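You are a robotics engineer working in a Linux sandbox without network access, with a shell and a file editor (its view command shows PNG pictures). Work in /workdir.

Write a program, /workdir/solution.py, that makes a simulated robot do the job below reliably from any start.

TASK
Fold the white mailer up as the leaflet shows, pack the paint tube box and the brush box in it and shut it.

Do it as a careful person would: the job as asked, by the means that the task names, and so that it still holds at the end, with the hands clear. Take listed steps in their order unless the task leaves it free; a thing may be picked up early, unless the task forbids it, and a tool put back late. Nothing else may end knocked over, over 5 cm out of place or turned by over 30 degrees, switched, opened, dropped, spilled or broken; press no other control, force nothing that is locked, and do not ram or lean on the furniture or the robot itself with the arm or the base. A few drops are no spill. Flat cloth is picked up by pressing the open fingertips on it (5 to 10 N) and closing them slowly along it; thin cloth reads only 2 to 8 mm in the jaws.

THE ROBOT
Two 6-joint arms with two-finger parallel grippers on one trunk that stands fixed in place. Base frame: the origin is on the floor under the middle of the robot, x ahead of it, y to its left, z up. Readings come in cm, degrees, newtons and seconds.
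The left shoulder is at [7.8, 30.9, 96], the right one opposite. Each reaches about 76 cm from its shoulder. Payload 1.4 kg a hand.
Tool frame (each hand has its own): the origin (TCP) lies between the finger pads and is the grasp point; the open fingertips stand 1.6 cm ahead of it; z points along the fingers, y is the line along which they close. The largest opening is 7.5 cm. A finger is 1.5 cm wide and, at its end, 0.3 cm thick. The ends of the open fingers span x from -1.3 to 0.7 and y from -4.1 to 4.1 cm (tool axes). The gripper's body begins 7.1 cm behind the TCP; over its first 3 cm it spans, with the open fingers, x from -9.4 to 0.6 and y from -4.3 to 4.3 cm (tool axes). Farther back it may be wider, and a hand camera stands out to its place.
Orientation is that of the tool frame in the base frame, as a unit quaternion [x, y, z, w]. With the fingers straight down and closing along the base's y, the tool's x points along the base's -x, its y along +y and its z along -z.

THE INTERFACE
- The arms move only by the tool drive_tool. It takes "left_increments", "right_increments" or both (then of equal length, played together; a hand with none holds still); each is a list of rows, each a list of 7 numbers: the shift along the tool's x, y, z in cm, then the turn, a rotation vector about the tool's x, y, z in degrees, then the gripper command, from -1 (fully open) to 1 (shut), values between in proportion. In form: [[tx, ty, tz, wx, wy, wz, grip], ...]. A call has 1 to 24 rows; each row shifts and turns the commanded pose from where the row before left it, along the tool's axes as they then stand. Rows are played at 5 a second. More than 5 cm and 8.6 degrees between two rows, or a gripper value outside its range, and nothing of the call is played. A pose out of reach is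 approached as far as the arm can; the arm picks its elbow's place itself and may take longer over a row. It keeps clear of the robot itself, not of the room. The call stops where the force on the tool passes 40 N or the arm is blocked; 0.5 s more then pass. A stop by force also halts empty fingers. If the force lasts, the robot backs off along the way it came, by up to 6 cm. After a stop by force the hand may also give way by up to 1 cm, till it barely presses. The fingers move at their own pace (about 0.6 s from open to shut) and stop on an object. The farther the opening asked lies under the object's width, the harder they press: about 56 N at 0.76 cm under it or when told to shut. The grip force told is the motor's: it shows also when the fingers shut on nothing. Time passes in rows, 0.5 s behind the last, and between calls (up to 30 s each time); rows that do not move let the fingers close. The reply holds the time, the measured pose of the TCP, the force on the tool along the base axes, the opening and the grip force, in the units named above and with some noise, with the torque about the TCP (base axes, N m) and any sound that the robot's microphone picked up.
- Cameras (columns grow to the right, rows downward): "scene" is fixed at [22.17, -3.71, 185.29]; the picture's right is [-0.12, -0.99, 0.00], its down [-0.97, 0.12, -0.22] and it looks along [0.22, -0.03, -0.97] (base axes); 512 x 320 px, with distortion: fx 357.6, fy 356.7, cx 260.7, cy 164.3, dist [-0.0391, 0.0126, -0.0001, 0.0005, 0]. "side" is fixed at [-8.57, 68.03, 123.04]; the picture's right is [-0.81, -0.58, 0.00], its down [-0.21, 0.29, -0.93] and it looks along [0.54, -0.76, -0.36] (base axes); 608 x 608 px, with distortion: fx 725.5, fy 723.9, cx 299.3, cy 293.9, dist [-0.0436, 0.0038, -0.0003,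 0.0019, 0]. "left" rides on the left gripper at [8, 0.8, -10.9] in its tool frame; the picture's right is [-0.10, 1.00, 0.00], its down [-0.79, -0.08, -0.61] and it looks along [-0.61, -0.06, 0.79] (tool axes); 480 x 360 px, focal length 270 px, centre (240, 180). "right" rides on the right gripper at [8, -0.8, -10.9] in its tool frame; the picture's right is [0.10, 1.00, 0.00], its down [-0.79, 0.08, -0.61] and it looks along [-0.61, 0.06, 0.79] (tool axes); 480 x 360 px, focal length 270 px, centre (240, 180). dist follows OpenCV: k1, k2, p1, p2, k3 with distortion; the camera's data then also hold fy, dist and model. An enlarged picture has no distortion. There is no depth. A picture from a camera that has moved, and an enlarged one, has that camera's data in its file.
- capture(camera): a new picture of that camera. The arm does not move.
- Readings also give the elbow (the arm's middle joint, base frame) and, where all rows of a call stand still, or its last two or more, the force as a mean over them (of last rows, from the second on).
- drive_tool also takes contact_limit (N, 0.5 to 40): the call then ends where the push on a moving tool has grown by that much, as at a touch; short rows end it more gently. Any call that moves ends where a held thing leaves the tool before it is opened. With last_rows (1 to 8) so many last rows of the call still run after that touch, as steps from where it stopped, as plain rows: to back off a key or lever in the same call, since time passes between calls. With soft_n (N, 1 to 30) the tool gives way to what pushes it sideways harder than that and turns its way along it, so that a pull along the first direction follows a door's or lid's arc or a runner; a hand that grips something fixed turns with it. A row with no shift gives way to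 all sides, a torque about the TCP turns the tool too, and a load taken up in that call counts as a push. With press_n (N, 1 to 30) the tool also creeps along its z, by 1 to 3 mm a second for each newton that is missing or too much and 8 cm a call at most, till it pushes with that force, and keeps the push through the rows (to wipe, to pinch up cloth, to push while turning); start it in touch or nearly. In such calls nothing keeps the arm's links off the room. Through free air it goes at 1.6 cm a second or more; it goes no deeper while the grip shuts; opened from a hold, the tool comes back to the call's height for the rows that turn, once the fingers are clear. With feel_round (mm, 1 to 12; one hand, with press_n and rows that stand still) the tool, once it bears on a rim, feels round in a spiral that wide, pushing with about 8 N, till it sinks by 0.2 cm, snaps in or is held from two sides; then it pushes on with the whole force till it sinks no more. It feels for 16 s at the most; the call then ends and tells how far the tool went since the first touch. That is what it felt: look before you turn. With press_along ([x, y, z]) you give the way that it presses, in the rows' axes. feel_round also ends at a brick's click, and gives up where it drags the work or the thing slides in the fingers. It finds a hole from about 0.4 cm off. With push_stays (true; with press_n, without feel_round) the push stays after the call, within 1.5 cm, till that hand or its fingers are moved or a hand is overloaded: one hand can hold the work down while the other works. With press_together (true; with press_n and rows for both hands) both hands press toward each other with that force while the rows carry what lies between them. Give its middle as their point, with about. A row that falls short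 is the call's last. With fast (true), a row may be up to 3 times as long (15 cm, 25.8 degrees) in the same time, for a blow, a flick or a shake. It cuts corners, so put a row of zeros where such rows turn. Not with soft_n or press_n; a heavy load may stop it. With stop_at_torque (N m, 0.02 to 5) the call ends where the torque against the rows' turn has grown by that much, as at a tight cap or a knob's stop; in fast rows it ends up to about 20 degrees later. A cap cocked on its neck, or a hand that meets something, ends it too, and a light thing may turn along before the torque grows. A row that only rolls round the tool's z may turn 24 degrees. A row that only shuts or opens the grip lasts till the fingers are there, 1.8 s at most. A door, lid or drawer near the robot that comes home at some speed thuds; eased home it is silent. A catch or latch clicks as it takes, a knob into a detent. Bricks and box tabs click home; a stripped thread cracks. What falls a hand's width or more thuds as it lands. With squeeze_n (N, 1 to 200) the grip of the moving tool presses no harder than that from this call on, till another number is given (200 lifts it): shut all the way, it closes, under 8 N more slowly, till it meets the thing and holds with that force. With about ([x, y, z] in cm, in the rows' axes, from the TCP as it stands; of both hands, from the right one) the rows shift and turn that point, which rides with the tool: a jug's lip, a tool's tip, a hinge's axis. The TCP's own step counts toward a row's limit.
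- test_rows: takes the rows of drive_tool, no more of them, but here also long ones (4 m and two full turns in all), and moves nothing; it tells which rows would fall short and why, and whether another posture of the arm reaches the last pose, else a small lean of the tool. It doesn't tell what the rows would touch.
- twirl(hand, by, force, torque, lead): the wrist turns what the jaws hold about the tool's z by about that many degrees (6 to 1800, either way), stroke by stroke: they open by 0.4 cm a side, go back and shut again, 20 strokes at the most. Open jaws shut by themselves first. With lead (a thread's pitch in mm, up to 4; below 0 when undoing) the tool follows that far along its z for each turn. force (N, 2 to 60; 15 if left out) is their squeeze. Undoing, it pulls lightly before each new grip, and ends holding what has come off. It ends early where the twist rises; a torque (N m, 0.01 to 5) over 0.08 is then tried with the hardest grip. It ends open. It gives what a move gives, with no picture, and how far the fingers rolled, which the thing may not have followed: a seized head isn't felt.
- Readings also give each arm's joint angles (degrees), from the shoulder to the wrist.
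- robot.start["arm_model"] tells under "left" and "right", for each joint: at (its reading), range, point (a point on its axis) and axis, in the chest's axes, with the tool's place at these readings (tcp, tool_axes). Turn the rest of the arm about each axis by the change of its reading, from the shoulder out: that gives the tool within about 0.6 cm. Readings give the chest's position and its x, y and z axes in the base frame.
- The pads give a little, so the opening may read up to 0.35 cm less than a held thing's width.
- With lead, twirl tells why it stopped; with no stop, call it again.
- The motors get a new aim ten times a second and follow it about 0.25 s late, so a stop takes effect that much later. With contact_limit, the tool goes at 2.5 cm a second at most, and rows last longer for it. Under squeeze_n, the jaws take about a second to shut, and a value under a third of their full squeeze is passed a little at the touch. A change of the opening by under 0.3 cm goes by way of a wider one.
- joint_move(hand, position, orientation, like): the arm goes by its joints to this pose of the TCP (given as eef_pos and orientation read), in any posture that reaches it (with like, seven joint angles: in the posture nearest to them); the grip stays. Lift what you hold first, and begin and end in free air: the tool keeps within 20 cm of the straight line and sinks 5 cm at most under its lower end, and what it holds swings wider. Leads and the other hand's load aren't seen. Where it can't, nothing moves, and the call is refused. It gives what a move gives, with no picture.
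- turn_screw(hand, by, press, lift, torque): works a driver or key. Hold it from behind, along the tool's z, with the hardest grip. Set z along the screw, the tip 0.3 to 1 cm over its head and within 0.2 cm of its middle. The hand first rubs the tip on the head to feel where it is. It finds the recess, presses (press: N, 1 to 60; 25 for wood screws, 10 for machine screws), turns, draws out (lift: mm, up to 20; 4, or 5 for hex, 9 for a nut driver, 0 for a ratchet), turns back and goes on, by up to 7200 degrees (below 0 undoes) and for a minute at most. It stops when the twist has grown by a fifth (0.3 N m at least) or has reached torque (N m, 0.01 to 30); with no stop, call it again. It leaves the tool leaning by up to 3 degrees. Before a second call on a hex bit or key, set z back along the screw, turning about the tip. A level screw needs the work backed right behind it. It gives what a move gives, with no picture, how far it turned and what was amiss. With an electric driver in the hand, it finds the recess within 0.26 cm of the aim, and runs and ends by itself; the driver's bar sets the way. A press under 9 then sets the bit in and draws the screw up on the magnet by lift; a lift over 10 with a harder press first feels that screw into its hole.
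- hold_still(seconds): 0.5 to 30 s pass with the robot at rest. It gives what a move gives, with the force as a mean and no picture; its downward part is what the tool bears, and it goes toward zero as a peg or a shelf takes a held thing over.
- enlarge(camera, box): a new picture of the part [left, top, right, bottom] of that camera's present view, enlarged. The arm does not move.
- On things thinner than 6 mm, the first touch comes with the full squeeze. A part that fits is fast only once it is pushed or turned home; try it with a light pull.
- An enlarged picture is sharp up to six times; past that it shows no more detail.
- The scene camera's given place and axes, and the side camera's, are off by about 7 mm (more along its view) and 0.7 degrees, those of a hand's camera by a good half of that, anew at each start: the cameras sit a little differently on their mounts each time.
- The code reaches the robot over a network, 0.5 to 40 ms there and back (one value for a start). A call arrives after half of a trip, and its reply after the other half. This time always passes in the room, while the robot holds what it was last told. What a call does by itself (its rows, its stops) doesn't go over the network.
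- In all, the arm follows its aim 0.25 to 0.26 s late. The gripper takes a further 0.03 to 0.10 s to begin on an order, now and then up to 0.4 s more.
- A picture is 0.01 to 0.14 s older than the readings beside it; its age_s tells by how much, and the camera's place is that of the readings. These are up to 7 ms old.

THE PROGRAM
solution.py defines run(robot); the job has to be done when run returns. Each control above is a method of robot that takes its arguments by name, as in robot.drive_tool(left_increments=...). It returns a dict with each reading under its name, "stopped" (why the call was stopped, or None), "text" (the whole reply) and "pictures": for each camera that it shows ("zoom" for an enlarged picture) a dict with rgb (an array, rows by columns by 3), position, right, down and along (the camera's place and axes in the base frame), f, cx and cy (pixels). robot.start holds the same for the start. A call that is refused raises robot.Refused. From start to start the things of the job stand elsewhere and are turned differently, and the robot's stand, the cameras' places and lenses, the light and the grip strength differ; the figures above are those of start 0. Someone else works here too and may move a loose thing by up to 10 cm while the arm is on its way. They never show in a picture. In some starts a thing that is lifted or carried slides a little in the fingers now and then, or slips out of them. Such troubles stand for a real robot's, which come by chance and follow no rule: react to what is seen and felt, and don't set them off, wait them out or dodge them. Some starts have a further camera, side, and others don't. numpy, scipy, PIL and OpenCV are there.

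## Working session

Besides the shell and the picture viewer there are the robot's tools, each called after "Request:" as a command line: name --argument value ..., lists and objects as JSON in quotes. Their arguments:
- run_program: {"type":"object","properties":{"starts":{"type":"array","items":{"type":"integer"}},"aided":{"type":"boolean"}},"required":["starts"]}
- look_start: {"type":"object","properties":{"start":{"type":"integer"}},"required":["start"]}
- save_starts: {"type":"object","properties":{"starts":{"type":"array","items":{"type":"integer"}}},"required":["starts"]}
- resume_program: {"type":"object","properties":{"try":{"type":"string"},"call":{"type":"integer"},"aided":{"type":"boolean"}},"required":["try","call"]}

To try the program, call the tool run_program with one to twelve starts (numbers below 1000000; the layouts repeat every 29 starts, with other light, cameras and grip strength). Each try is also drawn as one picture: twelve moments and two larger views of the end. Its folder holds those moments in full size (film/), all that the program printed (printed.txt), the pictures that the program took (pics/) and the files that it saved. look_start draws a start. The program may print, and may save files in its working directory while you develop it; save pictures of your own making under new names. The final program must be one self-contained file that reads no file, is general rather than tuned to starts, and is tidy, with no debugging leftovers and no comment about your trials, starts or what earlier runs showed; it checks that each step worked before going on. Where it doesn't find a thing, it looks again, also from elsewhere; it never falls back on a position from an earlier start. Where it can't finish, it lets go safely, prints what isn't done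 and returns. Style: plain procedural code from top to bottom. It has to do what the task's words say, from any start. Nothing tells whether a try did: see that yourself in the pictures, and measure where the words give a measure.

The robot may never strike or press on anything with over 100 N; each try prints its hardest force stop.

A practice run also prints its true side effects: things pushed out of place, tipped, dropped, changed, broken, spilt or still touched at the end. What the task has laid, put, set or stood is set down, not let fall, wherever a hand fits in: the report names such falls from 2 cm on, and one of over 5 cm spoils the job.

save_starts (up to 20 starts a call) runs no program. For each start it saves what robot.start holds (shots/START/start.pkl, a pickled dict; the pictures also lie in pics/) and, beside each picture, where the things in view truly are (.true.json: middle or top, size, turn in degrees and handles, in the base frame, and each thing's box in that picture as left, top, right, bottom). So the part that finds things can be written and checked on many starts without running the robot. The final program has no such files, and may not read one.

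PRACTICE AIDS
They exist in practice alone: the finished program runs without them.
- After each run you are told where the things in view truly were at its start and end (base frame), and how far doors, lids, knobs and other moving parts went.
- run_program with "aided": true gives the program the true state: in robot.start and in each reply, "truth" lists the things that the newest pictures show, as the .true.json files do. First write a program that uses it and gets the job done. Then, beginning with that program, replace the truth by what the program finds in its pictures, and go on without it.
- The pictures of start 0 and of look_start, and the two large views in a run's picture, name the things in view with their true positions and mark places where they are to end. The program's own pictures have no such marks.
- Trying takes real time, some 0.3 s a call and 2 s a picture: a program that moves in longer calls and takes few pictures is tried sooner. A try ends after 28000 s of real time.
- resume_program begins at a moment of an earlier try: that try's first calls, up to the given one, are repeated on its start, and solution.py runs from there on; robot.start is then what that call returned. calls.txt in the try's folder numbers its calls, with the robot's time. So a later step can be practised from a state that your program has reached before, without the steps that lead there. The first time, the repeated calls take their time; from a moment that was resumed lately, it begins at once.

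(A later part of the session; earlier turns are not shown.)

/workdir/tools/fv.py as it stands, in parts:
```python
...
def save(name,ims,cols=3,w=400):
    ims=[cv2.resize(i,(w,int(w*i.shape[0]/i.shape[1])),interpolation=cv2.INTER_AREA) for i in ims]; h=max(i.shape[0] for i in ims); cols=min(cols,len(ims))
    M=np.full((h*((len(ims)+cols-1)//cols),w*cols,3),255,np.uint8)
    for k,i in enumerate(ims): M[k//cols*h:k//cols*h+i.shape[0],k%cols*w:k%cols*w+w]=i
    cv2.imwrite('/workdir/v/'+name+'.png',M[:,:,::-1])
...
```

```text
truly, at the start (base frame, cm): white mailer middle [32.0, 8.4, 74.1], turned -80.0 degrees; paint tube box middle [50.8, -8.7, 76.0], turned -134.0 degrees; white mailer inside top [32.4, 8.5, 74.3], turned -80.0 degrees; brush box middle [40.5, 28.4, 75.5], turned -17.0 degrees; white mailer left inner wall middle [29.1, 24.5, 74.1], turned to -0.0 degrees (shut 90.0, open 0.0); white mailer left wall top middle [29.6, 21.8, 74.1], turned to -0.0 degrees (shut 90.0, open 0.0); white mailer left outer wall middle [30.1, 19.1, 74.1], turned to -0.0 degrees (shut 90.0, open 0.0); white mailer left back ear middle [36.8, 19.3, 74.1], turned to 0.0 degrees (shut 90.0, open 0.0); white mailer left front ear middle [23.7, 17.0, 74.1], turned to -0.0 degrees (shut 90.0, open 0.0); white mailer left lid wing middle [43.8, 19.6, 74.1], turned to 0.0 degrees (shut 90.0, open 0.0); white mailer back wall middle [38.7, 9.6, 74.1], turned to -0.0 degrees (shut 90.0, open 0.0); white mailer front wall middle [25.2, 7.3, 74.1], turned to 0.0 degrees (shut 90.0, open 0.0); white mailer lid middle [45.3, 10.8, 74.1], turned to -0.0 degrees (shut 90.0, open 0.0); white mailer tuck flap middle [51.5, 11.9, 74.1], turned to -0.0 degrees (shut 90.0, open 0.0);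 white mailer right back ear middle [40.3, -0.1, 74.1], turned to 0.0 degrees (shut 90.0, open 0.0); white mailer right outer wall middle [33.8, -2.2, 74.1], turned to -0.0 degrees (shut 90.0, open 0.0)
truly, at the end (base frame, cm): white mailer middle [38.9, 5.7, 74.1], turned -99.0 degrees; paint tube box middle [37.5, 6.1, 76.3], turned -99.0 degrees; white mailer inside top [39.3, 5.7, 74.3], turned -99.0 degrees; brush box middle [40.7, 5.3, 75.8], turned -100.0 degrees; white mailer right wall top middle [37.7, -2.2, 79.1], turned to 80.8 degrees (shut 90.0, open 0.0); white mailer left wall top middle [40.1, 13.6, 79.1], turned to 89.1 degrees (shut 90.0, open 0.0); white mailer right outer wall middle [37.7, -2.5, 76.6], turned to 89.5 degrees (shut 90.0, open 0.0); white mailer left outer wall middle [40.2, 14.0, 76.6], turned to 89.4 degrees (shut 90.0, open 0.0); white mailer left lid wing middle [40.2, 12.7, 77.1], turned to 92.9 degrees (shut 90.0, open 0.0); white mailer right lid wing middle [38.1, -1.3, 77.1], turned to 93.2 degrees (shut 90.0, open 0.0); white mailer right inner wall middle [37.8, -1.8, 76.8], turned to 98.2 degrees (shut 90.0, open 0.0); white mailer right front ear middle [35.2, -1.8, 76.5], turned to 89.3 degrees (shut 90.0, open 0.0); white mailer left inner wall middle [40.1, 13.3, 76.7], turned to 90.0 degrees (shut 90.0, open 0.0); white mailer left back ear middle [42.6, 13.3, 76.4], turned to 89.3 degrees (shut 90.0, open 0.0); white mailer left front ear middle [37.6, 14.0, 76.5], turned to 89.3 degrees (shut 90.0, open 0.0); white mailer right back ear middle [40.2, -2.6, 76.4], turned to 89.3 degrees (shut 90.0, open 0.0)
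truly, parts that move: white mailer left inner wall turns from 90 (shut) to 0 (open) degrees: -0 at the start, -0 to 115.2 on the way, 90 at the end; white mailer left wall top turns from 90 (shut) to 0 (open) degrees: -0 at the start, -0 to 95.4 on the way, 89.1 at the end; white mailer left outer wall turns from 90 (shut) to 0 (open) degrees: -0 at the start, -0 to 90.6 on the way, 89.4 at the end; white mailer left back ear turns from 90 (shut) to 0 (open) degrees: 0 at the start, -1.1 to 172 on the way, 89.3 at the end; white mailer left front ear turns from 90 (shut) to 0 (open) degrees: -0 at the start, -16.3 to 172 on the way, 89.3 at the end; white mailer left lid wing turns from 90 (shut) to 0 (open) degrees: 0 at the start, -2 to 172 on the way, 92.9 at the end; white mailer back wall turns from 90 (shut) to 0 (open) degrees: -0 at the start, -0.1 to 141 on the way, 90.8 at the end; white mailer front wall turns from 90 (shut) to 0 (open) degrees: 0 at the start, 0 to 144 on the way, 89.7 at the end
The mailer is folded, packed and shut.

start 295: the program ran to its end; ended at 558 s after 342 calls; force stops 0; side effects: none; picture: runs/084_start295/film.png
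truly, at the start (base frame, cm): white mailer middle [37.4, 7.3, 74.1], turned -88.0 degrees; paint tube box middle [51.8, -10.6, 76.0], turned -152.0 degrees; white mailer inside top [37.8, 7.3, 74.3], turned -88.0 degrees; brush box middle [51.3, 28.3, 75.5], turned -32.0 degrees; measuring jug middle [62.0, 75.0, 98.2], turned 100.0 degrees; white mailer right inner wall middle [38.0, -9.0, 74.1], turned to 0.0 degrees (shut 90.0, open 0.0); white mailer left inner wall middle [36.8, 23.5, 74.1], turned to -0.0 degrees (shut 90.0, open 0.0); white mailer right wall top middle [37.9, -6.3, 74.1], turned to -0.0 degrees (shut 90.0, open 0.0); white mailer left wall top middle [36.9, 20.8, 74.1], turned to -0.0 degrees (shut 90.0, open 0.0); top sink unit drawer middle [54.7, 88.1, 78.7], slid to 0.0 (shut 0.0, open 47.5); white mailer right front ear middle [31.1, -2.8, 74.1], turned to -0.0 degrees (shut 90.0, open 0.0); white mailer right outer wall middle [37.8, -3.5, 74.1], turned to -0.0 degrees (shut 90.0, open 0.0)
truly, at the end (base frame, cm): white mailer middle [39.1, 5.9, 74.1], turned -97.0 degrees; paint tube box middle [37.6, 5.8, 76.3], turned -96.0 degrees; white mailer inside top [39.5, 5.8, 74.3], turned -97.0 degrees; brush box middle [41.2, 5.6, 75.8], turned -97.0 degrees; white mailer right wall top middle [38.1, -2.1, 79.1], turned to 84.5 degrees (shut 90.0, open 0.0); white mailer left wall top middle [40.1, 13.8, 79.1], turned to 85.1 degrees (shut 90.0, open 0.0); white mailer right outer wall middle [38.1, -2.4, 76.6], turned to 89.4 degrees (shut 90.0, open 0.0); white mailer right lid wing middle [38.4, -1.2, 77.1], turned to 93.4 degrees (shut 90.0, open 0.0); white mailer right inner wall middle [38.2, -1.7, 76.7], turned to 94.6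 degrees (shut 90.0, open 0.0); white mailer left outer wall middle [40.1, 14.2, 76.6], turned to 89.4 degrees (shut 90.0, open 0.0); white mailer left lid wing middle [40.1, 12.9, 77.1], turned to 93.8 degrees (shut 90.0, open 0.0); white mailer left inner wall middle [40.0, 13.5, 76.7], turned to 94.0 degrees (shut 90.0, open 0.0); white mailer left back ear middle [42.5, 13.5, 76.4], turned to 89.3 degrees (shut 90.0, open 0.0); white mailer left front ear middle [37.5, 14.1, 76.5], turned to 89.4 degrees (shut 90.0, open 0.0); white mailer right back ear middle [40.6, -2.4, 76.4], turned to 89.3 degrees (shut 90.0, open 0.0); white mailer lid middle [39.2, 5.9, 78.8], turned to 92.0 degrees (shut 90.0, open 0.0)
truly, parts that move: white mailer right inner wall turns from 90 (shut) to 0 (open) degrees: 0 at the start, 0 to 114.7 on the way, 94.6 at the end; white mailer left inner wall turns from 90 (shut) to 0 (open) degrees: -0 at the start, -0 to 109.4 on the way, 94 at the end; white mailer right wall top turns from 90 (shut) to 0 (open) degrees: -0 at the start, -0 to 91.2 on the way, 84.5 at the end; white mailer left wall top turns from 90 (shut) to 0 (open) degrees: -0 at the start, -0 to 92.8 on the way, 85.1 at the end; top sink unit drawer slides from 0 (shut) to 475 (open) mm: 0 at the start, 0 to 0 on the way, 0 at the end; white mailer right front ear turns from 90 (shut) to 0 (open) degrees: -0 at the start, -12.4 to 172 on the way, 89.3 at the end; white mailer right outer wall turns from 90 (shut) to 0 (open) degrees: -0 at the start, -0 to 90.4 on the way, 89.4 at the end; white mailer left front ear turns from 90 (shut) to 0 (open) degrees: -0 at the start, -0.9 to 172.1 on the way, 89.4 at the end
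The mailer is folded, packed and shut.

start 296: the program ran to its end; ended at 551 s after 353 calls; force stops 0; side effects: none; picture: runs/084_start296/film.png
truly, at the start (base frame, cm): white mailer middle [45.8, -4.6, 74.1], turned -67.0 degrees; paint tube box middle [63.4, -13.4, 76.0], turned -169.0 degrees; white mailer inside top [46.1, -4.4, 74.3], turned -67.0 degrees; brush box middle [42.8, 20.2, 75.5], turned -27.0 degrees; white mailer front wall middle [39.5, -7.3, 74.1], turned to 0.0 degrees (shut 90.0, open 0.0); white mailer right front ear middle [43.5, -16.3, 74.1], turned to -0.0 degrees (shut 90.0, open 0.0); white mailer left front ear middle [35.7, 1.8, 74.1], turned to -0.0 degrees (shut 90.0, open 0.0); white mailer right outer wall middle [50.0, -14.5, 74.1], turned to -0.0 degrees (shut 90.0, open 0.0); white mailer right wall top middle [51.1, -17.0, 74.1], turned to -0.0 degrees (shut 90.0, open 0.0); white mailer left outer wall middle [41.5, 5.4, 74.1], turned to -0.0 degrees (shut 90.0, open 0.0); white mailer right inner wall middle [52.2, -19.5, 74.1], turned to 0.0 degrees (shut 90.0, open 0.0); white mailer left wall top middle [40.4, 7.9, 74.1], turned to -0.0 degrees (shut 90.0, open 0.0); white mailer back wall middle [52.1, -1.8, 74.1], turned to -0.0 degrees (shut 90.0, open 0.0); white mailer right back ear middle [55.8, -11.0, 74.1], turned to 0.0 degrees (shut 90.0, open 0.0); white mailer left inner wall middle [39.3, 10.4, 74.1], turned to -0.0 degrees (shut 90.0, open 0.0); white mailer left back ear middle [48.0, 7.1, 74.1], turned to 0.0 degrees (shut 90.0, open 0.0)
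truly, at the end (base frame, cm): white mailer middle [39.7, 6.6, 74.1], turned -98.0 degrees; paint tube box middle [38.5, 6.5, 76.3], turned -98.0 degrees; white mailer inside top [40.1, 6.5, 74.3], turned -98.0 degrees; brush box middle [41.7, 6.4, 75.8], turned -97.0 degrees; white mailer right wall top middle [38.6, -1.4, 79.1], turned to 81.3 degrees (shut 90.0, open 0.0); white mailer left wall top middle [40.8, 14.5, 79.1], turned to 80.5 degrees (shut 90.0, open 0.0); white mailer right outer wall middle [38.5, -1.7, 76.6], turned to 89.5 degrees (shut 90.0, open 0.0); white mailer right lid wing middle [38.9, -0.5, 77.1], turned to 93.3 degrees (shut 90.0, open 0.0); white mailer right inner wall middle [38.6, -1.0, 76.8], turned to 97.7 degrees (shut 90.0, open 0.0); white mailer right front ear middle [36.1, -1.0, 76.4], turned to 89.3 degrees (shut 90.0, open 0.0); white mailer left outer wall middle [40.8, 14.8, 76.6], turned to 89.5 degrees (shut 90.0, open 0.0); white mailer left lid wing middle [40.8, 13.6, 77.1], turned to 93.5 degrees (shut 90.0, open 0.0); white mailer left inner wall middle [40.7, 14.1, 76.8], turned to 98.6 degrees (shut 90.0, open 0.0); white mailer right back ear middle [41.1, -1.7, 76.4], turned to 89.3 degrees (shut 90.0, open 0.0); white mailer left front ear middle [38.2, 14.8, 76.4], turned to 89.4 degrees (shut 90.0, open 0.0); white mailer left back ear middle [43.3, 14.2, 76.4], turned to 89.3 degrees (shut 90.0, open 0.0)
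truly, parts that move: white mailer front wall turns from 90 (shut) to 0 (open) degrees: 0 at the start, 0 to 146.4 on the way, 90.1 at the end; white mailer right front ear turns from 90 (shut) to 0 (open) degrees: -0 at the start, -22.6 to 172 on the way, 89.3 at the end; white mailer left front ear turns from 90 (shut) to 0 (open) degrees: -0 at the start, -9.1 to 172 on the way, 89.4 at the end; white mailer right outer wall turns from 90 (shut) to 0 (open) degrees: -0 at the start, -0 to 90.5 on the way, 89.5 at the end; white mailer right wall top turns from 90 (shut) to 0 (open) degrees: -0 at the start, -0 to 97.4 on the way, 81.3 at the end; white mailer left outer wall turns from 90 (shut) to 0 (open) degrees: -0 at the start, -0.2 to 90.6 on the way, 89.5 at the end; white mailer right inner wall turns from 90 (shut) to 0 (open) degrees: 0 at the start, 0 to 113.5 on the way, 97.7 at the end; white mailer left wall top turns from 90 (shut) to 0 (open) degrees: -0 at the start, -0 to 96.3 on the way, 80.5 at the end
The mailer is folded, packed and shut.

start 298: the program ran to its end; ended at 525 s after 330 calls; force stops 0; side effects: none; picture: runs/084_start298/film.png
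truly, at the start (base frame, cm): white mailer middle [31.9, -2.1, 74.1], turned -110.0 degrees; paint tube box middle [48.9, -19.6, 76.0], turned -148.0 degrees; white mailer inside top [32.2, -2.2, 74.3], turned -110.0 degrees; brush box middle [49.1, 18.2, 75.5], turned -14.0 degrees; measuring jug middle [62.0, 65.0, 98.2], turned 100.0 degrees; white mailer right inner wall middle [26.4, -17.4, 74.1], turned to 0.0 degrees (shut 90.0, open 0.0); white mailer left inner wall middle [37.3, 13.3, 74.1], turned to -0.0 degrees (shut 90.0, open 0.0); white mailer right wall top middle [27.3, -14.9, 74.1], turned to -0.0 degrees (shut 90.0, open 0.0); white mailer left wall top middle [36.4, 10.7, 74.1], turned to -0.0 degrees (shut 90.0, open 0.0); white mailer left front ear middle [28.9, 9.4, 74.1], turned to -0.0 degrees (shut 90.0, open 0.0); white mailer right lid wing middle [41.7, -15.0, 74.1], turned to 0.0 degrees (shut 90.0, open 0.0); white mailer right back ear middle [34.9, -13.6, 74.1], turned to 0.0 degrees (shut 90.0, open 0.0)
truly, at the end (base frame, cm): white mailer middle [40.2, 6.2, 74.1], turned -98.0 degrees; paint tube box middle [38.8, 5.9, 76.3], turned -97.0 degrees; white mailer inside top [40.6, 6.1, 74.3], turned -98.0 degrees; brush box middle [42.3, 5.6, 75.8], turned -99.0 degrees; white mailer right wall top middle [39.1, -1.8, 79.1], turned to 81.9 degrees (shut 90.0, open 0.0); white mailer left wall top middle [41.3, 14.1, 79.1], turned to 83.6 degrees (shut 90.0, open 0.0); white mailer right outer wall middle [39.0, -2.1, 76.6], turned to 89.5 degrees (shut 90.0, open 0.0); white mailer right lid wing middle [39.4, -0.9, 77.1], turned to 93.4 degrees (shut 90.0, open 0.0); white mailer right inner wall middle [39.1, -1.4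, 76.8], turned to 97.2 degrees (shut 90.0, open 0.0); white mailer left outer wall middle [41.4, 14.4, 76.6], turned to 89.4 degrees (shut 90.0, open 0.0); white mailer left lid wing middle [41.4, 13.2, 77.1], turned to 93.3 degrees (shut 90.0, open 0.0); white mailer left inner wall middle [41.3, 13.7, 76.8], turned to 95.5 degrees (shut 90.0, open 0.0); white mailer left front ear middle [38.8, 14.5, 76.4], turned to 89.3 degrees (shut 90.0, open 0.0); white mailer right back ear middle [41.6, -2.1, 76.4], turned to 89.3 degrees (shut 90.0, open 0.0); white mailer left back ear middle [43.8, 13.7, 76.4], turned to 89.3 degrees (shut 90.0, open 0.0); white mailer lid middle [40.4, 6.1, 78.8], turned to 93.2 degrees (shut 90.0, open 0.0)
truly, parts that move: white mailer right inner wall turns from 90 (shut) to 0 (open) degrees: 0 at the start, 0 to 113.8 on the way, 97.2 at the end; white mailer left inner wall turns from 90 (shut) to 0 (open) degrees: -0 at the start, -0 to 110.1 on the way, 95.5 at the end; white mailer right wall top turns from 90 (shut) to 0 (open) degrees: -0 at the start, -0 to 96.4 on the way, 81.9 at the end; white mailer left wall top turns from 90 (shut) to 0 (open) degrees: -0 at the start, -0 to 97.5 on the way, 83.6 at the end; white mailer left front ear turns from 90 (shut) to 0 (open) degrees: -0 at the start, -1 to 172 on the way, 89.3 at the end; white mailer right lid wing turns from 90 (shut) to 0 (open) degrees: 0 at the start, -1.8 to 172 on the way, 93.4 at the end; white mailer right back ear turns from 90 (shut) to 0 (open) degrees: 0 at the start, -1.1 to 172 on the way, 89.3 at the end; white mailer right outer wall turns from 90 (shut) to 0 (open) degrees: -0 at the start, -0 to 90.7 on the way, 89.5 at the end
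The mailer is folded, packed and shut.

start 299: the program ran to its end; ended at 520 s after 326 calls; force stops 0; side effects: none; picture: runs/084_start299/film.png
truly, at the start (base frame, cm): white mailer middle [42.7, 1.8, 74.1], turned -82.0 degrees; paint tube box middle [52.6, -16.9, 76.0], turned -124.0 degrees; white mailer inside top [43.1, 1.9, 74.3], turned -82.0 degrees; brush box middle [59.4, 22.3, 75.5], turned -30.0 degrees; measuring jug middle [67.0, 70.0, 98.2], turned 100.0 degrees; white mailer left inner wall middle [40.4, 18.0, 74.1], turned to -0.0 degrees (shut 90.0, open 0.0); top sink unit drawer middle [59.7, 83.1, 78.7], slid to 0.0 (shut 0.0, open 47.5); white mailer left wall top middle [40.8, 15.3, 74.1], turned to -0.0 degrees (shut 90.0, open 0.0); white mailer right inner wall middle [45.0, -14.3, 74.1], turned to 0.0 degrees (shut 90.0, open 0.0)
truly, at the end (base frame, cm): white mailer middle [38.9, 6.1, 74.1], turned -101.0 degrees; paint tube box middle [37.6, 6.2, 76.3], turned -103.0 degrees; white mailer inside top [39.3, 6.0, 74.3], turned -101.0 degrees; brush box middle [40.6, 5.6, 75.8], turned -103.0 degrees; white mailer right wall top middle [37.3, -1.8, 79.1], turned to 85.6 degrees (shut 90.0, open 0.0); white mailer left wall top middle [40.5, 13.9, 79.1], turned to 87.9 degrees (shut 90.0, open 0.0); white mailer right outer wall middle [37.2, -2.1, 76.6], turned to 89.4 degrees (shut 90.0, open 0.0); white mailer right lid wing middle [37.6, -1.0, 77.1], turned to 91.3 degrees (shut 90.0, open 0.0); white mailer right inner wall middle [37.4, -1.4, 76.7], turned to 93.5 degrees (shut 90.0, open 0.0); white mailer right front ear middle [34.8, -1.3, 76.5], turned to 89.3 degrees (shut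 90.0, open 0.0); white mailer left outer wall middle [40.5, 14.3, 76.6], turned to 89.4 degrees (shut 90.0, open 0.0); white mailer left lid wing middle [40.4, 13.0, 77.1], turned to 93.3 degrees (shut 90.0, open 0.0); white mailer left inner wall middle [40.4, 13.6, 76.7], turned to 91.3 degrees (shut 90.0, open 0.0); white mailer right back ear middle [39.7, -2.3, 76.4], turned to 89.3 degrees (shut 90.0, open 0.0); white mailer left front ear middle [38.0, 14.4, 76.5], turned to 89.4 degrees (shut 90.0, open 0.0); white mailer left back ear middle [42.9, 13.4, 76.4], turned to 89.3 degrees (shut 90.0, open 0.0)
truly, parts that move: white mailer left inner wall turns from 90 (shut) to 0 (open) degrees: -0 at the start, -0 to 108.6 on the way, 91.3 at the end; top sink unit drawer slides from 0 (shut) to 475 (open) mm: 0 at the start, 0 to 0 on the way, 0 at the end; white mailer left wall top turns from 90 (shut) to 0 (open) degrees: -0 at the start, -0 to 97.4 on the way, 87.9 at the end; white mailer right inner wall turns from 90 (shut) to 0 (open) degrees: 0 at the start, 0 to 111.8 on the way, 93.5 at the end; white mailer left front ear turns from 90 (shut) to 0 (open) degrees: -0 at the start, -1 to 172 on the way, 89.4 at the end; white mailer right front ear turns from 90 (shut) to 0 (open) degrees: -0 at the start, -13.9 to 172 on the way, 89.3 at the end; white mailer left outer wall turns from 90 (shut) to 0 (open) degrees: -0 at the start, -1.9 to 90.6 on the way, 89.4 at the end; white mailer right wall top turns from 90 (shut) to 0 (open) degrees: -0 at the start, -0 to 97 on the way, 85.6 at the end
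The mailer is folded, packed and shut.

start 300: the program ran to its end; ended at 507 s after 325 calls; force stops 0; side effects: none; picture: runs/084_start300/film.png
truly, at the start (base frame, cm): white mailer middle [37.7, -2.8, 74.1], turned -89.0 degrees; paint tube box middle [50.1, -22.7, 76.0], turned -153.0 degrees; white mailer inside top [38.1, -2.8, 74.3], turned -89.0 degrees; brush box middle [56.2, 17.6, 75.5], turned -46.0 degrees; white mailer right inner wall middle [37.9, -19.1, 74.1], turned to 0.0 degrees (shut 90.0, open 0.0); white mailer left inner wall middle [37.6, 13.5, 74.1], turned to -0.0 degrees (shut 90.0, open 0.0); white mailer right wall top middle [37.8, -16.4, 74.1], turned to -0.0 degrees (shut 90.0, open 0.0); measuring jug middle [67.0, 65.0, 98.2], turned 100.0 degrees; white mailer left wall top middle [37.6, 10.8, 74.1], turned to -0.0 degrees (shut 90.0, open 0.0)
truly, at the end (base frame, cm): white mailer middle [38.4, 7.0, 74.1], turned -98.0 degrees; paint tube box middle [36.7, 6.8, 76.3], turned -97.0 degrees; white mailer inside top [38.8, 6.9, 74.3], turned -98.0 degrees; brush box middle [40.3, 6.5, 75.8], turned -98.0 degrees; white mailer right wall top middle [37.3, -1.0, 79.1], turned to 79.3 degrees (shut 90.0, open 0.0); white mailer left wall top middle [39.5, 14.9, 79.1], turned to 85.3 degrees (shut 90.0, open 0.0); white mailer right outer wall middle [37.3, -1.3, 76.6], turned to 89.5 degrees (shut 90.0, open 0.0); white mailer right lid wing middle [37.6, -0.1, 77.1], turned to 93.5 degrees (shut 90.0, open 0.0); white mailer right inner wall middle [37.3, -0.6, 76.8], turned to 99.7 degrees (shut 90.0, open 0.0); white mailer left outer wall middle [39.5, 15.3, 76.6], turned to 89.4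 degrees (shut 90.0, open 0.0); white mailer left lid wing middle [39.5, 14.0, 77.1], turned to 93.4 degrees (shut 90.0, open 0.0); white mailer left inner wall middle [39.4, 14.6, 76.7], turned to 93.8 degrees (shut 90.0, open 0.0); white mailer right back ear middle [39.8, -1.3, 76.4], turned to 89.3 degrees (shut 90.0, open 0.0); white mailer left front ear middle [36.9, 15.3, 76.5], turned to 89.4 degrees (shut 90.0, open 0.0); white mailer left back ear middle [41.9, 14.6, 76.4], turned to 89.3 degrees (shut 90.0, open 0.0); white mailer lid middle [38.4, 7.0, 78.8], turned to 92.0 degrees (shut 90.0, open 0.0)
truly, parts that move: white mailer right inner wall turns from 90 (shut) to 0 (open) degrees: 0 at the start, 0 to 111 on the way, 99.7 at the end; white mailer left inner wall turns from 90 (shut) to 0 (open) degrees: -0 at the start, -0 to 113.5 on the way, 93.8 at the end; white mailer right wall top turns from 90 (shut) to 0 (open) degrees: -0 at the start, -0 to 97.6 on the way, 79.3 at the end; white mailer left wall top turns from 90 (shut) to 0 (open) degrees: -0 at the start, -0 to 95.2 on the way, 85.3 at the end; white mailer right front ear turns from 90 (shut) to 0 (open) degrees: -0 at the start, -1 to 172.1 on the way, 89.3 at the end; white mailer right outer wall turns from 90 (shut) to 0 (open) degrees: -0 at the start, -2.9 to 90.4 on the way, 89.5 at the end; white mailer left front ear turns from 90 (shut) to 0 (open) degrees: -0 at the start, -11.5 to 172 on the way, 89.4 at the end; white mailer left outer wall turns from 90 (shut) to 0 (open) degrees: -0 at the start, -0 to 90.6 on the way, 89.4 at the end
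The mailer is folded, packed and shut.

start 301: the program ran to its end; ended at 541 s after 339 calls; force stops 0; side effects: none; picture: runs/084_start301/film.png
truly, at the start (base frame, cm): white mailer middle [40.1, 12.0, 74.1], turned -112.0 degrees; paint tube box middle [55.3, -7.1, 76.0], turned -143.0 degrees; white mailer inside top [40.5, 11.9, 74.3], turned -112.0 degrees; brush box middle [61.0, 30.0, 75.5], turned -63.0 degrees; white mailer left front ear middle [37.5, 23.6, 74.1], turned to -0.0 degrees (shut 90.0, open 0.0); white mailer front wall middle [33.8, 14.6, 74.1], turned to 0.0 degrees (shut 90.0, open 0.0); white mailer left outer wall middle [44.1, 22.0, 74.1], turned to -0.0 degrees (shut 90.0, open 0.0); white mailer left wall top middle [45.1, 24.6, 74.1], turned to -0.0 degrees (shut 90.0, open 0.0); white mailer left inner wall middle [46.2, 27.1, 74.1], turned to -0.0 degrees (shut 90.0, open 0.0); white mailer right front ear middle [30.2, 5.4, 74.1], turned to -0.0 degrees (shut 90.0, open 0.0); white mailer left back ear middle [50.0, 18.7, 74.1], turned to 0.0 degrees (shut 90.0, open 0.0); white mailer back wall middle [46.5, 9.5, 74.1], turned to -0.0 degrees (shut 90.0, open 0.0); white mailer right outer wall middle [36.1, 2.0, 74.1], turned to -0.0 degrees (shut 90.0, open 0.0); white mailer right wall top middle [35.0, -0.6, 74.1], turned to -0.0 degrees (shut 90.0, open 0.0); white mailer left lid wing middle [56.0, 15.2, 74.1], turned to 0.0 degrees (shut 90.0, open 0.0); white mailer right back ear middle [42.6, 0.4, 74.1], turned to 0.0 degrees (shut 90.0, open 0.0)
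truly, at the end (base frame, cm): white mailer middle [39.7, 5.9, 74.1], turned -99.0 degrees; paint tube box middle [38.2, 5.8, 76.3], turned -99.0 degrees; white mailer inside top [40.1, 5.8, 74.3], turned -99.0 degrees; brush box middle [41.7, 5.8, 75.8], turned -99.0 degrees; white mailer right wall top middle [38.5, -2.1, 79.1], turned to 85.7 degrees (shut 90.0, open 0.0); white mailer left wall top middle [41.0, 13.8, 79.1], turned to 86.8 degrees (shut 90.0, open 0.0); white mailer left outer wall middle [41.0, 14.1, 76.6], turned to 89.4 degrees (shut 90.0, open 0.0); white mailer right outer wall middle [38.4, -2.4, 76.6], turned to 89.4 degrees (shut 90.0, open 0.0); white mailer left lid wing middle [41.0, 12.9, 77.1], turned to 92.8 degrees (shut 90.0, open 0.0); white mailer right lid wing middle [38.8, -1.2, 77.1], turned to 92.4 degrees (shut 90.0, open 0.0); white mailer right inner wall middle [38.5, -1.7, 76.7], turned to 93.4 degrees (shut 90.0, open 0.0); white mailer left inner wall middle [40.9, 13.4, 76.7], turned to 92.4 degrees (shut 90.0, open 0.0); white mailer right front ear middle [36.0, -1.6, 76.4], turned to 89.3 degrees (shut 90.0, open 0.0); white mailer left front ear middle [38.4, 14.2, 76.4], turned to 89.3 degrees (shut 90.0, open 0.0); white mailer left back ear middle [43.4, 13.4, 76.4], turned to 89.3 degrees (shut 90.0, open 0.0); white mailer right back ear middle [41.0, -2.4, 76.4], turned to 89.3 degrees (shut 90.0, open 0.0)
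truly, parts that move: white mailer left front ear turns from 90 (shut) to 0 (open) degrees: -0 at the start, -1.1 to 172 on the way, 89.3 at the end; white mailer front wall turns from 90 (shut) to 0 (open) degrees: 0 at the start, 0 to 143 on the way, 90 at the end; white mailer left outer wall turns from 90 (shut) to 0 (open) degrees: -0 at the start, -1.8 to 90.6 on the way, 89.4 at the end; white mailer left wall top turns from 90 (shut) to 0 (open) degrees: -0 at the start, -0 to 97.4 on the way, 86.8 at the end; white mailer left inner wall turns from 90 (shut) to 0 (open) degrees: -0 at the start, -0 to 108.7 on the way, 92.4 at the end; white mailer right front ear turns from 90 (shut) to 0 (open) degrees: -0 at the start, -13.5 to 172 on the way, 89.3 at the end; white mailer left back ear turns from 90 (shut) to 0 (open) degrees: 0 at the start, -10.6 to 172 on the way, 89.3 at the end; white mailer back wall turns from 90 (shut) to 0 (open) degrees: -0 at the start, -0 to 141.3 on the way, 90.5 at the end
The mailer is folded, packed and shut.

start 302: the program ran to its end; ended at 568 s after 358 calls; force stops 0; side effects: none; picture: runs/084_start302/film.png
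truly, at the start (base frame, cm): white mailer middle [36.7, 13.3, 74.1], turned -117.0 degrees; paint tube box middle [50.5, -6.3, 76.0], turned -148.0 degrees; white mailer inside top [37.0, 13.1, 74.3], turned -117.0 degrees; brush box middle [52.7, 33.7, 75.5], turned -52.0 degrees; white mailer left front ear middle [35.2, 25.1, 74.1], turned to -0.0 degrees (shut 90.0, open 0.0); white mailer left inner wall middle [44.1, 27.8, 74.1], turned to -0.0 degrees (shut 90.0, open 0.0); white mailer right inner wall middle [29.2, -1.2, 74.1], turned to 0.0 degrees (shut 90.0, open 0.0); white mailer left wall top middle [42.9, 25.4, 74.1], turned to -0.0 degrees (shut 90.0, open 0.0)
truly, at the end (base frame, cm): white mailer middle [38.5, 6.4, 74.1], turned -100.0 degrees; paint tube box middle [36.9, 6.8, 76.3], turned -99.0 degrees; white mailer inside top [38.9, 6.3, 74.3], turned -100.0 degrees; brush box middle [40.6, 6.0, 74.9], turned -99.0 degrees; white mailer right wall top middle [37.1, -1.5, 79.1], turned to 85.3 degrees (shut 90.0, open 0.0); white mailer left wall top middle [40.0, 14.3, 79.1], turned to 89.8 degrees (shut 90.0, open 0.0); white mailer right outer wall middle [37.0, -1.9, 76.6], turned to 89.4 degrees (shut 90.0, open 0.0); white mailer right lid wing middle [37.6, -0.7, 77.1], turned to 92.8 degrees (shut 90.0, open 0.0); white mailer left outer wall middle [40.0, 14.6, 76.6], turned to 89.4 degrees (shut 90.0, open 0.0); white mailer right inner wall middle [37.2, -1.2, 76.7], turned to 93.9 degrees (shut 90.0, open 0.0); white mailer left lid wing middle [40.1, 13.1, 77.1], turned to 101.0 degrees (shut 90.0, open 0.0); white mailer right front ear middle [34.7, -1.1, 76.4], turned to 89.3 degrees (shut 90.0, open 0.0); white mailer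 left inner wall middle [39.9, 13.9, 76.7], turned to 89.3 degrees (shut 90.0, open 0.0); white mailer left front ear middle [37.5, 14.7, 76.4], turned to 89.3 degrees (shut 90.0, open 0.0); white mailer right back ear middle [39.6, -2.0, 76.5], turned to 89.3 degrees (shut 90.0, open 0.0); white mailer left back ear middle [42.5, 13.8, 76.5], turned to 89.3 degrees (shut 90.0, open 0.0)
truly, parts that move: white mailer left front ear turns from 90 (shut) to 0 (open) degrees: -0 at the start, -10.9 to 172 on the way, 89.3 at the end; white mailer left inner wall turns from 90 (shut) to 0 (open) degrees: -0 at the start, -0 to 112.5 on the way, 89.3 at the end; white mailer right inner wall turns from 90 (shut) to 0 (open) degrees: 0 at the start, 0 to 112.5 on the way, 93.9 at the end; white mailer left wall top turns from 90 (shut) to 0 (open) degrees: -0 at the start, -0 to 93.4 on the way, 89.8 at the end; white mailer front wall turns from 90 (shut) to 0 (open) degrees: 0 at the start, 0 to 141.8 on the way, 91.4 at the end; white mailer left outer wall turns from 90 (shut) to 0 (open) degrees: -0 at the start, -1.8 to 91 on the way, 89.4 at the end; white mailer right front ear turns from 90 (shut) to 0 (open) degrees: -0 at the start, -10.9 to 172.1 on the way, 89.3 at the end; white mailer right outer wall turns from 90 (shut) to 0 (open) degrees: -0 at the start, -0.1 to 90.3 on the way, 89.4 at the end
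The mailer is folded, packed and shut.

start 303: the program ran to its end; ended at 542 s after 339 calls; force stops 0; side effects: none; picture: runs/084_start303/film.png
truly, at the start (base frame, cm): white mailer middle [43.4, -4.2, 74.1], turned -83.0 degrees; paint tube box middle [49.8, -25.2, 76.0], turned -166.0 degrees; white mailer inside top [43.8, -4.1, 74.3], turned -83.0 degrees; brush box middle [56.5, 20.3, 75.5], turned -8.0 degrees; measuring jug middle [67.0, 65.0, 98.2], turned 100.0 degrees; top sink unit drawer middle [59.7, 78.1, 78.7], slid to 0.0 (shut 0.0, open 47.5); white mailer right inner wall middle [45.5, -20.3, 74.1], turned to 0.0 degrees (shut 90.0, open 0.0); white mailer left inner wall middle [41.4, 12.0, 74.1], turned to -0.0 degrees (shut 90.0, open 0.0); white mailer right wall top middle [45.1, -17.6, 74.1], turned to -0.0 degrees (shut 90.0, open 0.0); white mailer right front ear middle [38.0, -14.8, 74.1], turned to -0.0 degrees (shut 90.0, open 0.0)
truly, at the end (base frame, cm): white mailer middle [39.8, 6.4, 74.1], turned -102.0 degrees; paint tube box middle [38.3, 6.5, 76.3], turned -102.0 degrees; white mailer inside top [40.2, 6.3, 74.3], turned -102.0 degrees; brush box middle [42.1, 5.7, 75.8], turned -102.0 degrees; white mailer right wall top middle [38.2, -1.5, 79.1], turned to 79.6 degrees (shut 90.0, open 0.0); white mailer left wall top middle [41.5, 14.2, 79.1], turned to 85.0 degrees (shut 90.0, open 0.0); white mailer right outer wall middle [38.1, -1.8, 76.6], turned to 89.5 degrees (shut 90.0, open 0.0); white mailer right inner wall middle [38.2, -1.1, 76.8], turned to 99.4 degrees (shut 90.0, open 0.0); white mailer right lid wing middle [38.5, -0.6, 77.1], turned to 93.6 degrees (shut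 90.0, open 0.0); white mailer left outer wall middle [41.5, 14.5, 76.6], turned to 89.4 degrees (shut 90.0, open 0.0); white mailer right front ear middle [35.6, -1.0, 76.5], turned to 89.3 degrees (shut 90.0, open 0.0); white mailer left lid wing middle [41.4, 13.3, 77.1], turned to 93.5 degrees (shut 90.0, open 0.0); white mailer left inner wall middle [41.4, 13.8, 76.7], turned to 94.1 degrees (shut 90.0, open 0.0); white mailer left front ear middle [38.9, 14.7, 76.5], turned to 89.5 degrees (shut 90.0, open 0.0); white mailer right back ear middle [40.6, -2.0, 76.4], turned to 89.3 degrees (shut 90.0, open 0.0); white mailer left back ear middle [43.9, 13.7, 76.4], turned to 89.3 degrees (shut 90.0, open 0.0)
truly, parts that move: top sink unit drawer slides from 0 (shut) to 475 (open) mm: 0 at the start, 0 to 0 on the way, 0 at the end; white mailer right inner wall turns from 90 (shut) to 0 (open) degrees: 0 at the start, 0 to 111.3 on the way, 99.4 at the end; white mailer left inner wall turns from 90 (shut) to 0 (open) degrees: -0 at the start, -0 to 113.6 on the way, 94.1 at the end; white mailer right wall top turns from 90 (shut) to 0 (open) degrees: -0 at the start, -0 to 95 on the way, 79.6 at the end; white mailer right front ear turns from 90 (shut) to 0 (open) degrees: -0 at the start, -1 to 172 on the way, 89.3 at the end; white mailer right outer wall turns from 90 (shut) to 0 (open) degrees: -0 at the start, -1.6 to 90.5 on the way, 89.5 at the end; white mailer front wall turns from 90 (shut) to 0 (open) degrees: 0 at the start, 0 to 141.7 on the way, 89.1 at the end; white mailer left wall top turns from 90 (shut) to 0 (open) degrees: -0 at the start, -0 to 92.8 on the way, 85 at the end
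The mailer is folded, packed and shut.
```

```bash
cd /workdir && md5sum solution.py runs/084_start303/solution.py && python3 -c "
from PIL import Image, ImageDraw
import glob
S=[290,291,293,294,295,296,298,299,300,301,302,303]
W=Image.new('RGB',(1280,840))
for i,s in enumerate(S):
    f=sorted(glob.glob(f'runs/084_start{s}/pics/*_right.png'))[-1]
    im=Image.open(f).convert('RGB').crop((140,50,332,218)).resize((320,280),Image.LANCZOS)
    ImageDraw.Draw(im).text((4,4),str(s),fill='yellow')
    W.paste(im,((i%4)*320,(i//4)*280))
W.save('v/end084r.png')
"; sed -n 920,1002p solution.py; sed -n 1570,1672p solution.py
```

```text
ef5aa18ca807b0d44d6938ec42d1df06  solution.py
ef5aa18ca807b0d44d6938ec42d1df06  runs/084_start303/solution.py
    raise RuntimeError(f'the {ITEMS[hand]["name"]} is not to be seen')


# ---------------------------------------------------------------- handling the two items
# Each hand has its own item; S['items'][hand] is its place, the azimuth of its length, and whether it stands.

def item_size(hand):
    """An item's length, width across the jaws and height, as it stands or lies."""
    length, width, thickness = ITEMS[hand]['size']
    return (length, thickness, width) if S['items'][hand][2] else (length, width, thickness)


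def grasp_height(hand):
    return max(item_size(hand)[2] - 2.2, .55)


def over_item(hand, place, azimuth, tilt, gap, rise=0):
    return np.array([*place, TABLE + grasp_height(hand) + rise]), pointing(azimuth, tilt, azimuth + 180), gap, ZERO


def holds_item(hand):
    return abs(jaws(hand) - item_size(hand)[1]) < .4


def sight_item(hand, tilt=None):
    """Hover behind an item till the hand's camera finds it where expected. Returns the hand's tilt."""
    for _ in range(5):
        place, azimuth, _ = S['items'][hand]
        tilts = [tilt] if tilt else range(18, 46, 3)
        lean = max(tilts, key=lambda a: min(2, *(room(hand, over_item(hand, place, azimuth, a, 0, z)) for z in (0, 8))))
        behind = place - 4 * np.array([cos(azimuth), sin(azimuth)])
        go({hand: over_item(hand, behind, azimuth, lean, OPEN, 7)}, step=3.5, turn=8, hold=1, squeeze_n=200)
        realign(hand)
        seen = item_in(seated(capture(hand)), hand)
        S['items'][hand] = seen or search_item(hand)
        if seen and np.linalg.norm(seen[0] - place) < 2.5 and abs(seen[1] - azimuth) < 20:
            return lean
    raise RuntimeError(f'the {ITEMS[hand]["name"]} is not where it is looked for')


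def carry_item(hand, way, tilt=None):
    """Pick an item up and take it along way(tilt); fetch it anew if it is missed or slips out."""
    for _ in range(5):
        lean = sight_item(hand, tilt)
        place, azimuth, _ = S['items'][hand]
        go({hand: [over_item(hand, place, azimuth, lean, item_size(hand)[1] + 3, z) for z in (3.5, 0)]}, rows=3)
        go({hand: jaws_to(SHUT)}, rows=5, squeeze_n=25)
        go({hand: over_item(hand, place, azimuth, lean, SHUT, 3.5)})
        if holds_item(hand):
            go({hand: way(lean)}, step=3, turn=8)
        if holds_item(hand):
            S['carrier'] = hand
            return lean
        tip, R = now(hand)
        go({hand: (np.array([*tip[:2], max(tip[2], 85)]), R, OPEN, ZERO)}, squeeze_n=200)
        S['items'][hand] = search_item(hand)
    raise RuntimeError(f'the {ITEMS[hand]["name"]} does not stay in the hand')


def set_aside(hand, tilt):
    """Set the carried item down at its place beside the work."""
    spot, gap = S['spots'][hand], item_size(hand)[1] + 2.8
    go({hand: [over_item(hand, spot, 0, tilt, SHUT, z) for z in (.6, 0)]}, rows=3)
    go({hand: jaws_to(gap)}, rows=3, squeeze_n=200)
    go({hand: over_item(hand, spot, 0, tilt, gap, 8)})
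    S['items'][hand], S['carrier'] = (spot, 0, S['items'][hand][2]), None


def clear_table():
    """Move both items out of the way of the folding."""
    x = np.clip(S['home'][0] + 14, 50, 54)
    S['spots'] = {LEFT: np.array([x, max(S['home'][1] + 34, 35)]), RIGHT: np.array([x, -36])}
    for hand, spot in S['spots'].items():
        S['items'][hand] = item_in(seated(S['overview']), hand) or search_item(hand)
        for _ in range(3):
            set_aside(hand, carry_item(hand, lambda tilt: over_item(hand, spot, 0, tilt, SHUT, 3.5)))
            sight_item(hand)
            if np.linalg.norm(S['items'][hand][0] - spot) < 6:
                break
        else:
            raise RuntimeError(f'the {ITEMS[hand]["name"]} is in the way')


# ---------------------------------------------------------------- packing

def free_tray():
    """Set the finished tray down between the hands and let go of it."""
    s, holder, worker = roles()
    go({worker: [at_side(-s, 7.1, 1.8, 0, 1.8), at_side(-s, 7.1, 8, 0, 1.8), at_side(-s, 20, 12, 15, 3)]},
       rows=3, squeeze_n=200)
    go({holder: held(1)})
    set_box(max(40, S['edge'] + 7), 0, 0)
    go({holder: [held(1), held(0, -UP)]})
    loose, S['holder'] = backed_off(held(), 0, 1.9), None
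    go({holder: loose}, rows=3, squeeze_n=200)
    go({holder: [shifted(loose, 0, 0, 7), at_side(s, 20, 12, 15, 3)]})
    measure()


def in_tray(views, hand):
    """Whether a hand's item shows in the tray, and nowhere outside it."""
    space = block((-4.7, 4.7), (-7.8, 7.8), (0, 4.9)) @ S['box'][1].T + S['box'][0]
    near = block((-9, 9), (-14, 14), (0, 6)) @ S['box'][1].T + S['box'][0]
    inside = outside = 0
    for view in views:
        patch = cv2.morphologyEx(view[ITEMS[hand]['colour']].astype(np.uint8), cv2.MORPH_OPEN, np.ones((3, 3)))
        within = cover(view, [space], solid=True)
        inside += (patch * within).sum()
        outside += (patch * (1 - within) * cover(view, [near], solid=True)).sum()
    return inside > 100 + 15 * outside


def offset_in_hand(view, hand):
    """How far the held item's middle lies from the fingers' end, in the box frame."""
    tip, R = now(hand)
    axes, size = R @ pointing(0, 24, 180).T, item_size(hand)
    points = patch_of(seated(view), ITEMS[hand]['colour'])[0]
    centre = tip + axes[:, 2] * (size[2] / 2 - grasp_height(hand))
    if len(points) > 12:
        centre = fit_block(view, points, size, centre, axes, np.array([1, .15, .4, 2, 6, 2]))[1]
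    return (centre - tip) @ S['box'][1]


def place_in_tray(view, hand):
    """Where a hand's item is in the tray, from a view that shows both; notes whether it still stands."""
    origin, axes = fit([view], S['box'], S['angles'], [.4, .4, 0, 0, 0, .7] + [2] * len(HINGES), [np.zeros(6)])[0]
    points = patch_of(dict(view, free=view['clear']), ITEMS[hand]['colour'])[0]
    if len(points) < 12:
        return None
    length, width, thickness = ITEMS[hand]['size']
    fits = [(*fit_block(view, points, size, origin + (.3 + size[2] / 2) * UP, axes @ rot(90 * UP),
                        np.array([2, 3, .05, .1, .1, 6])), standing)
            for standing, size in ((True, (length, thickness, width)), (False, (length, width, thickness)))]
    _, centre, _, standing = min(fits, key=lambda each: each[0])
    S['items'][hand] = centre[:2], -90 * SIDE[hand], standing
    return (centre - origin) @ axes


def over_tray(hand, u, v, rise, gap=SHUT, force=ZERO):
    """A hand with its item across the tray; near the lid it is tilted away from it."""
    s, w, tilt = SIDE[hand], grasp_height(hand) + .3 + rise, np.clip(5.7 * u, 0, 18)
    return target([u - sin(tilt) * w / 2, v, w], rot([0, -tilt, 0]) @ pointing(-90 * s, 24, 90 * s), gap, force)


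def set_in_tray(hand, u, v):
    """Set the held item down in the tray, draw the hand back and return views of the result."""
    gap = item_size(hand)[1] + (.8 if S['items'][hand][2] else .5)
    go({hand: over_tray(hand, u, v, .6)}, step=1.5)
    go({hand: over_tray(hand, u, v, 0, SHUT, -1.5 * UP)}, rows=3)
    rise = max(.1, now(hand)[0][2] - S[hand]['aim'][0][2])
    go({hand: over_tray(hand, u, v, rise, gap)}, rows=4, squeeze_n=200)
    S['carrier'] = None
    go({hand: [over_tray(hand, u, v, 7, gap), over_tray(hand, u, 16 * SIDE[hand], 9, gap)]}, step=2)
    return measure()


def pack(hand, u, play):
    """Set a hand's item down across the tray at u, within some play of the middle, so that the wings pass it."""
    s = SIDE[hand]
    for _ in range(3):
        carry_item(hand, lambda _: [over_tray(hand, u, v * s, w) for v, w in ((22, 4.5), (15, 7.5), (0, 7.5))], 24)
        v = np.clip(-offset_in_hand(measure()[1 + HANDS.index(hand)], hand)[1] - .65 * s, -2.5, 2.5)
        go({hand: over_tray(hand, u, v, 6)}, step=1.5)
        views = set_in_tray(hand, u, v)
        for attempt in range(4):
            if not in_tray(views, hand):
                break
            seen = place_in_tray(views[0], hand)
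            if seen is None or abs(seen[1]) < play + .05 * attempt or attempt == 3:
                return
            gap = np.clip(2 * (4 - abs(seen[0])), item_size(hand)[1] + .5, item_size(hand)[1] + 1.8)
            go({hand: [over_tray(hand, seen[0], seen[1], rise, gap) for rise in (7, 0)]}, step=2, rows=3)
            go({hand: jaws_to(SHUT)}, rows=5, squeeze_n=25)
            shift = tip_of(hand)[1] - seen[1]
            go({hand: [over_tray(hand, seen[0], seen[1], 1), over_tray(hand, u, shift, 1.5)]}, rows=2)
            views = set_in_tray(hand, u, shift)
        S['items'][hand] = search_item(hand)
    raise RuntimeError(f'the {ITEMS[hand]["name"]} is not in the mailer')


def pack_items():
    free_tray()
    pack(LEFT, 2.2, .35)
    pack(RIGHT, -1.2, 1.9)
```

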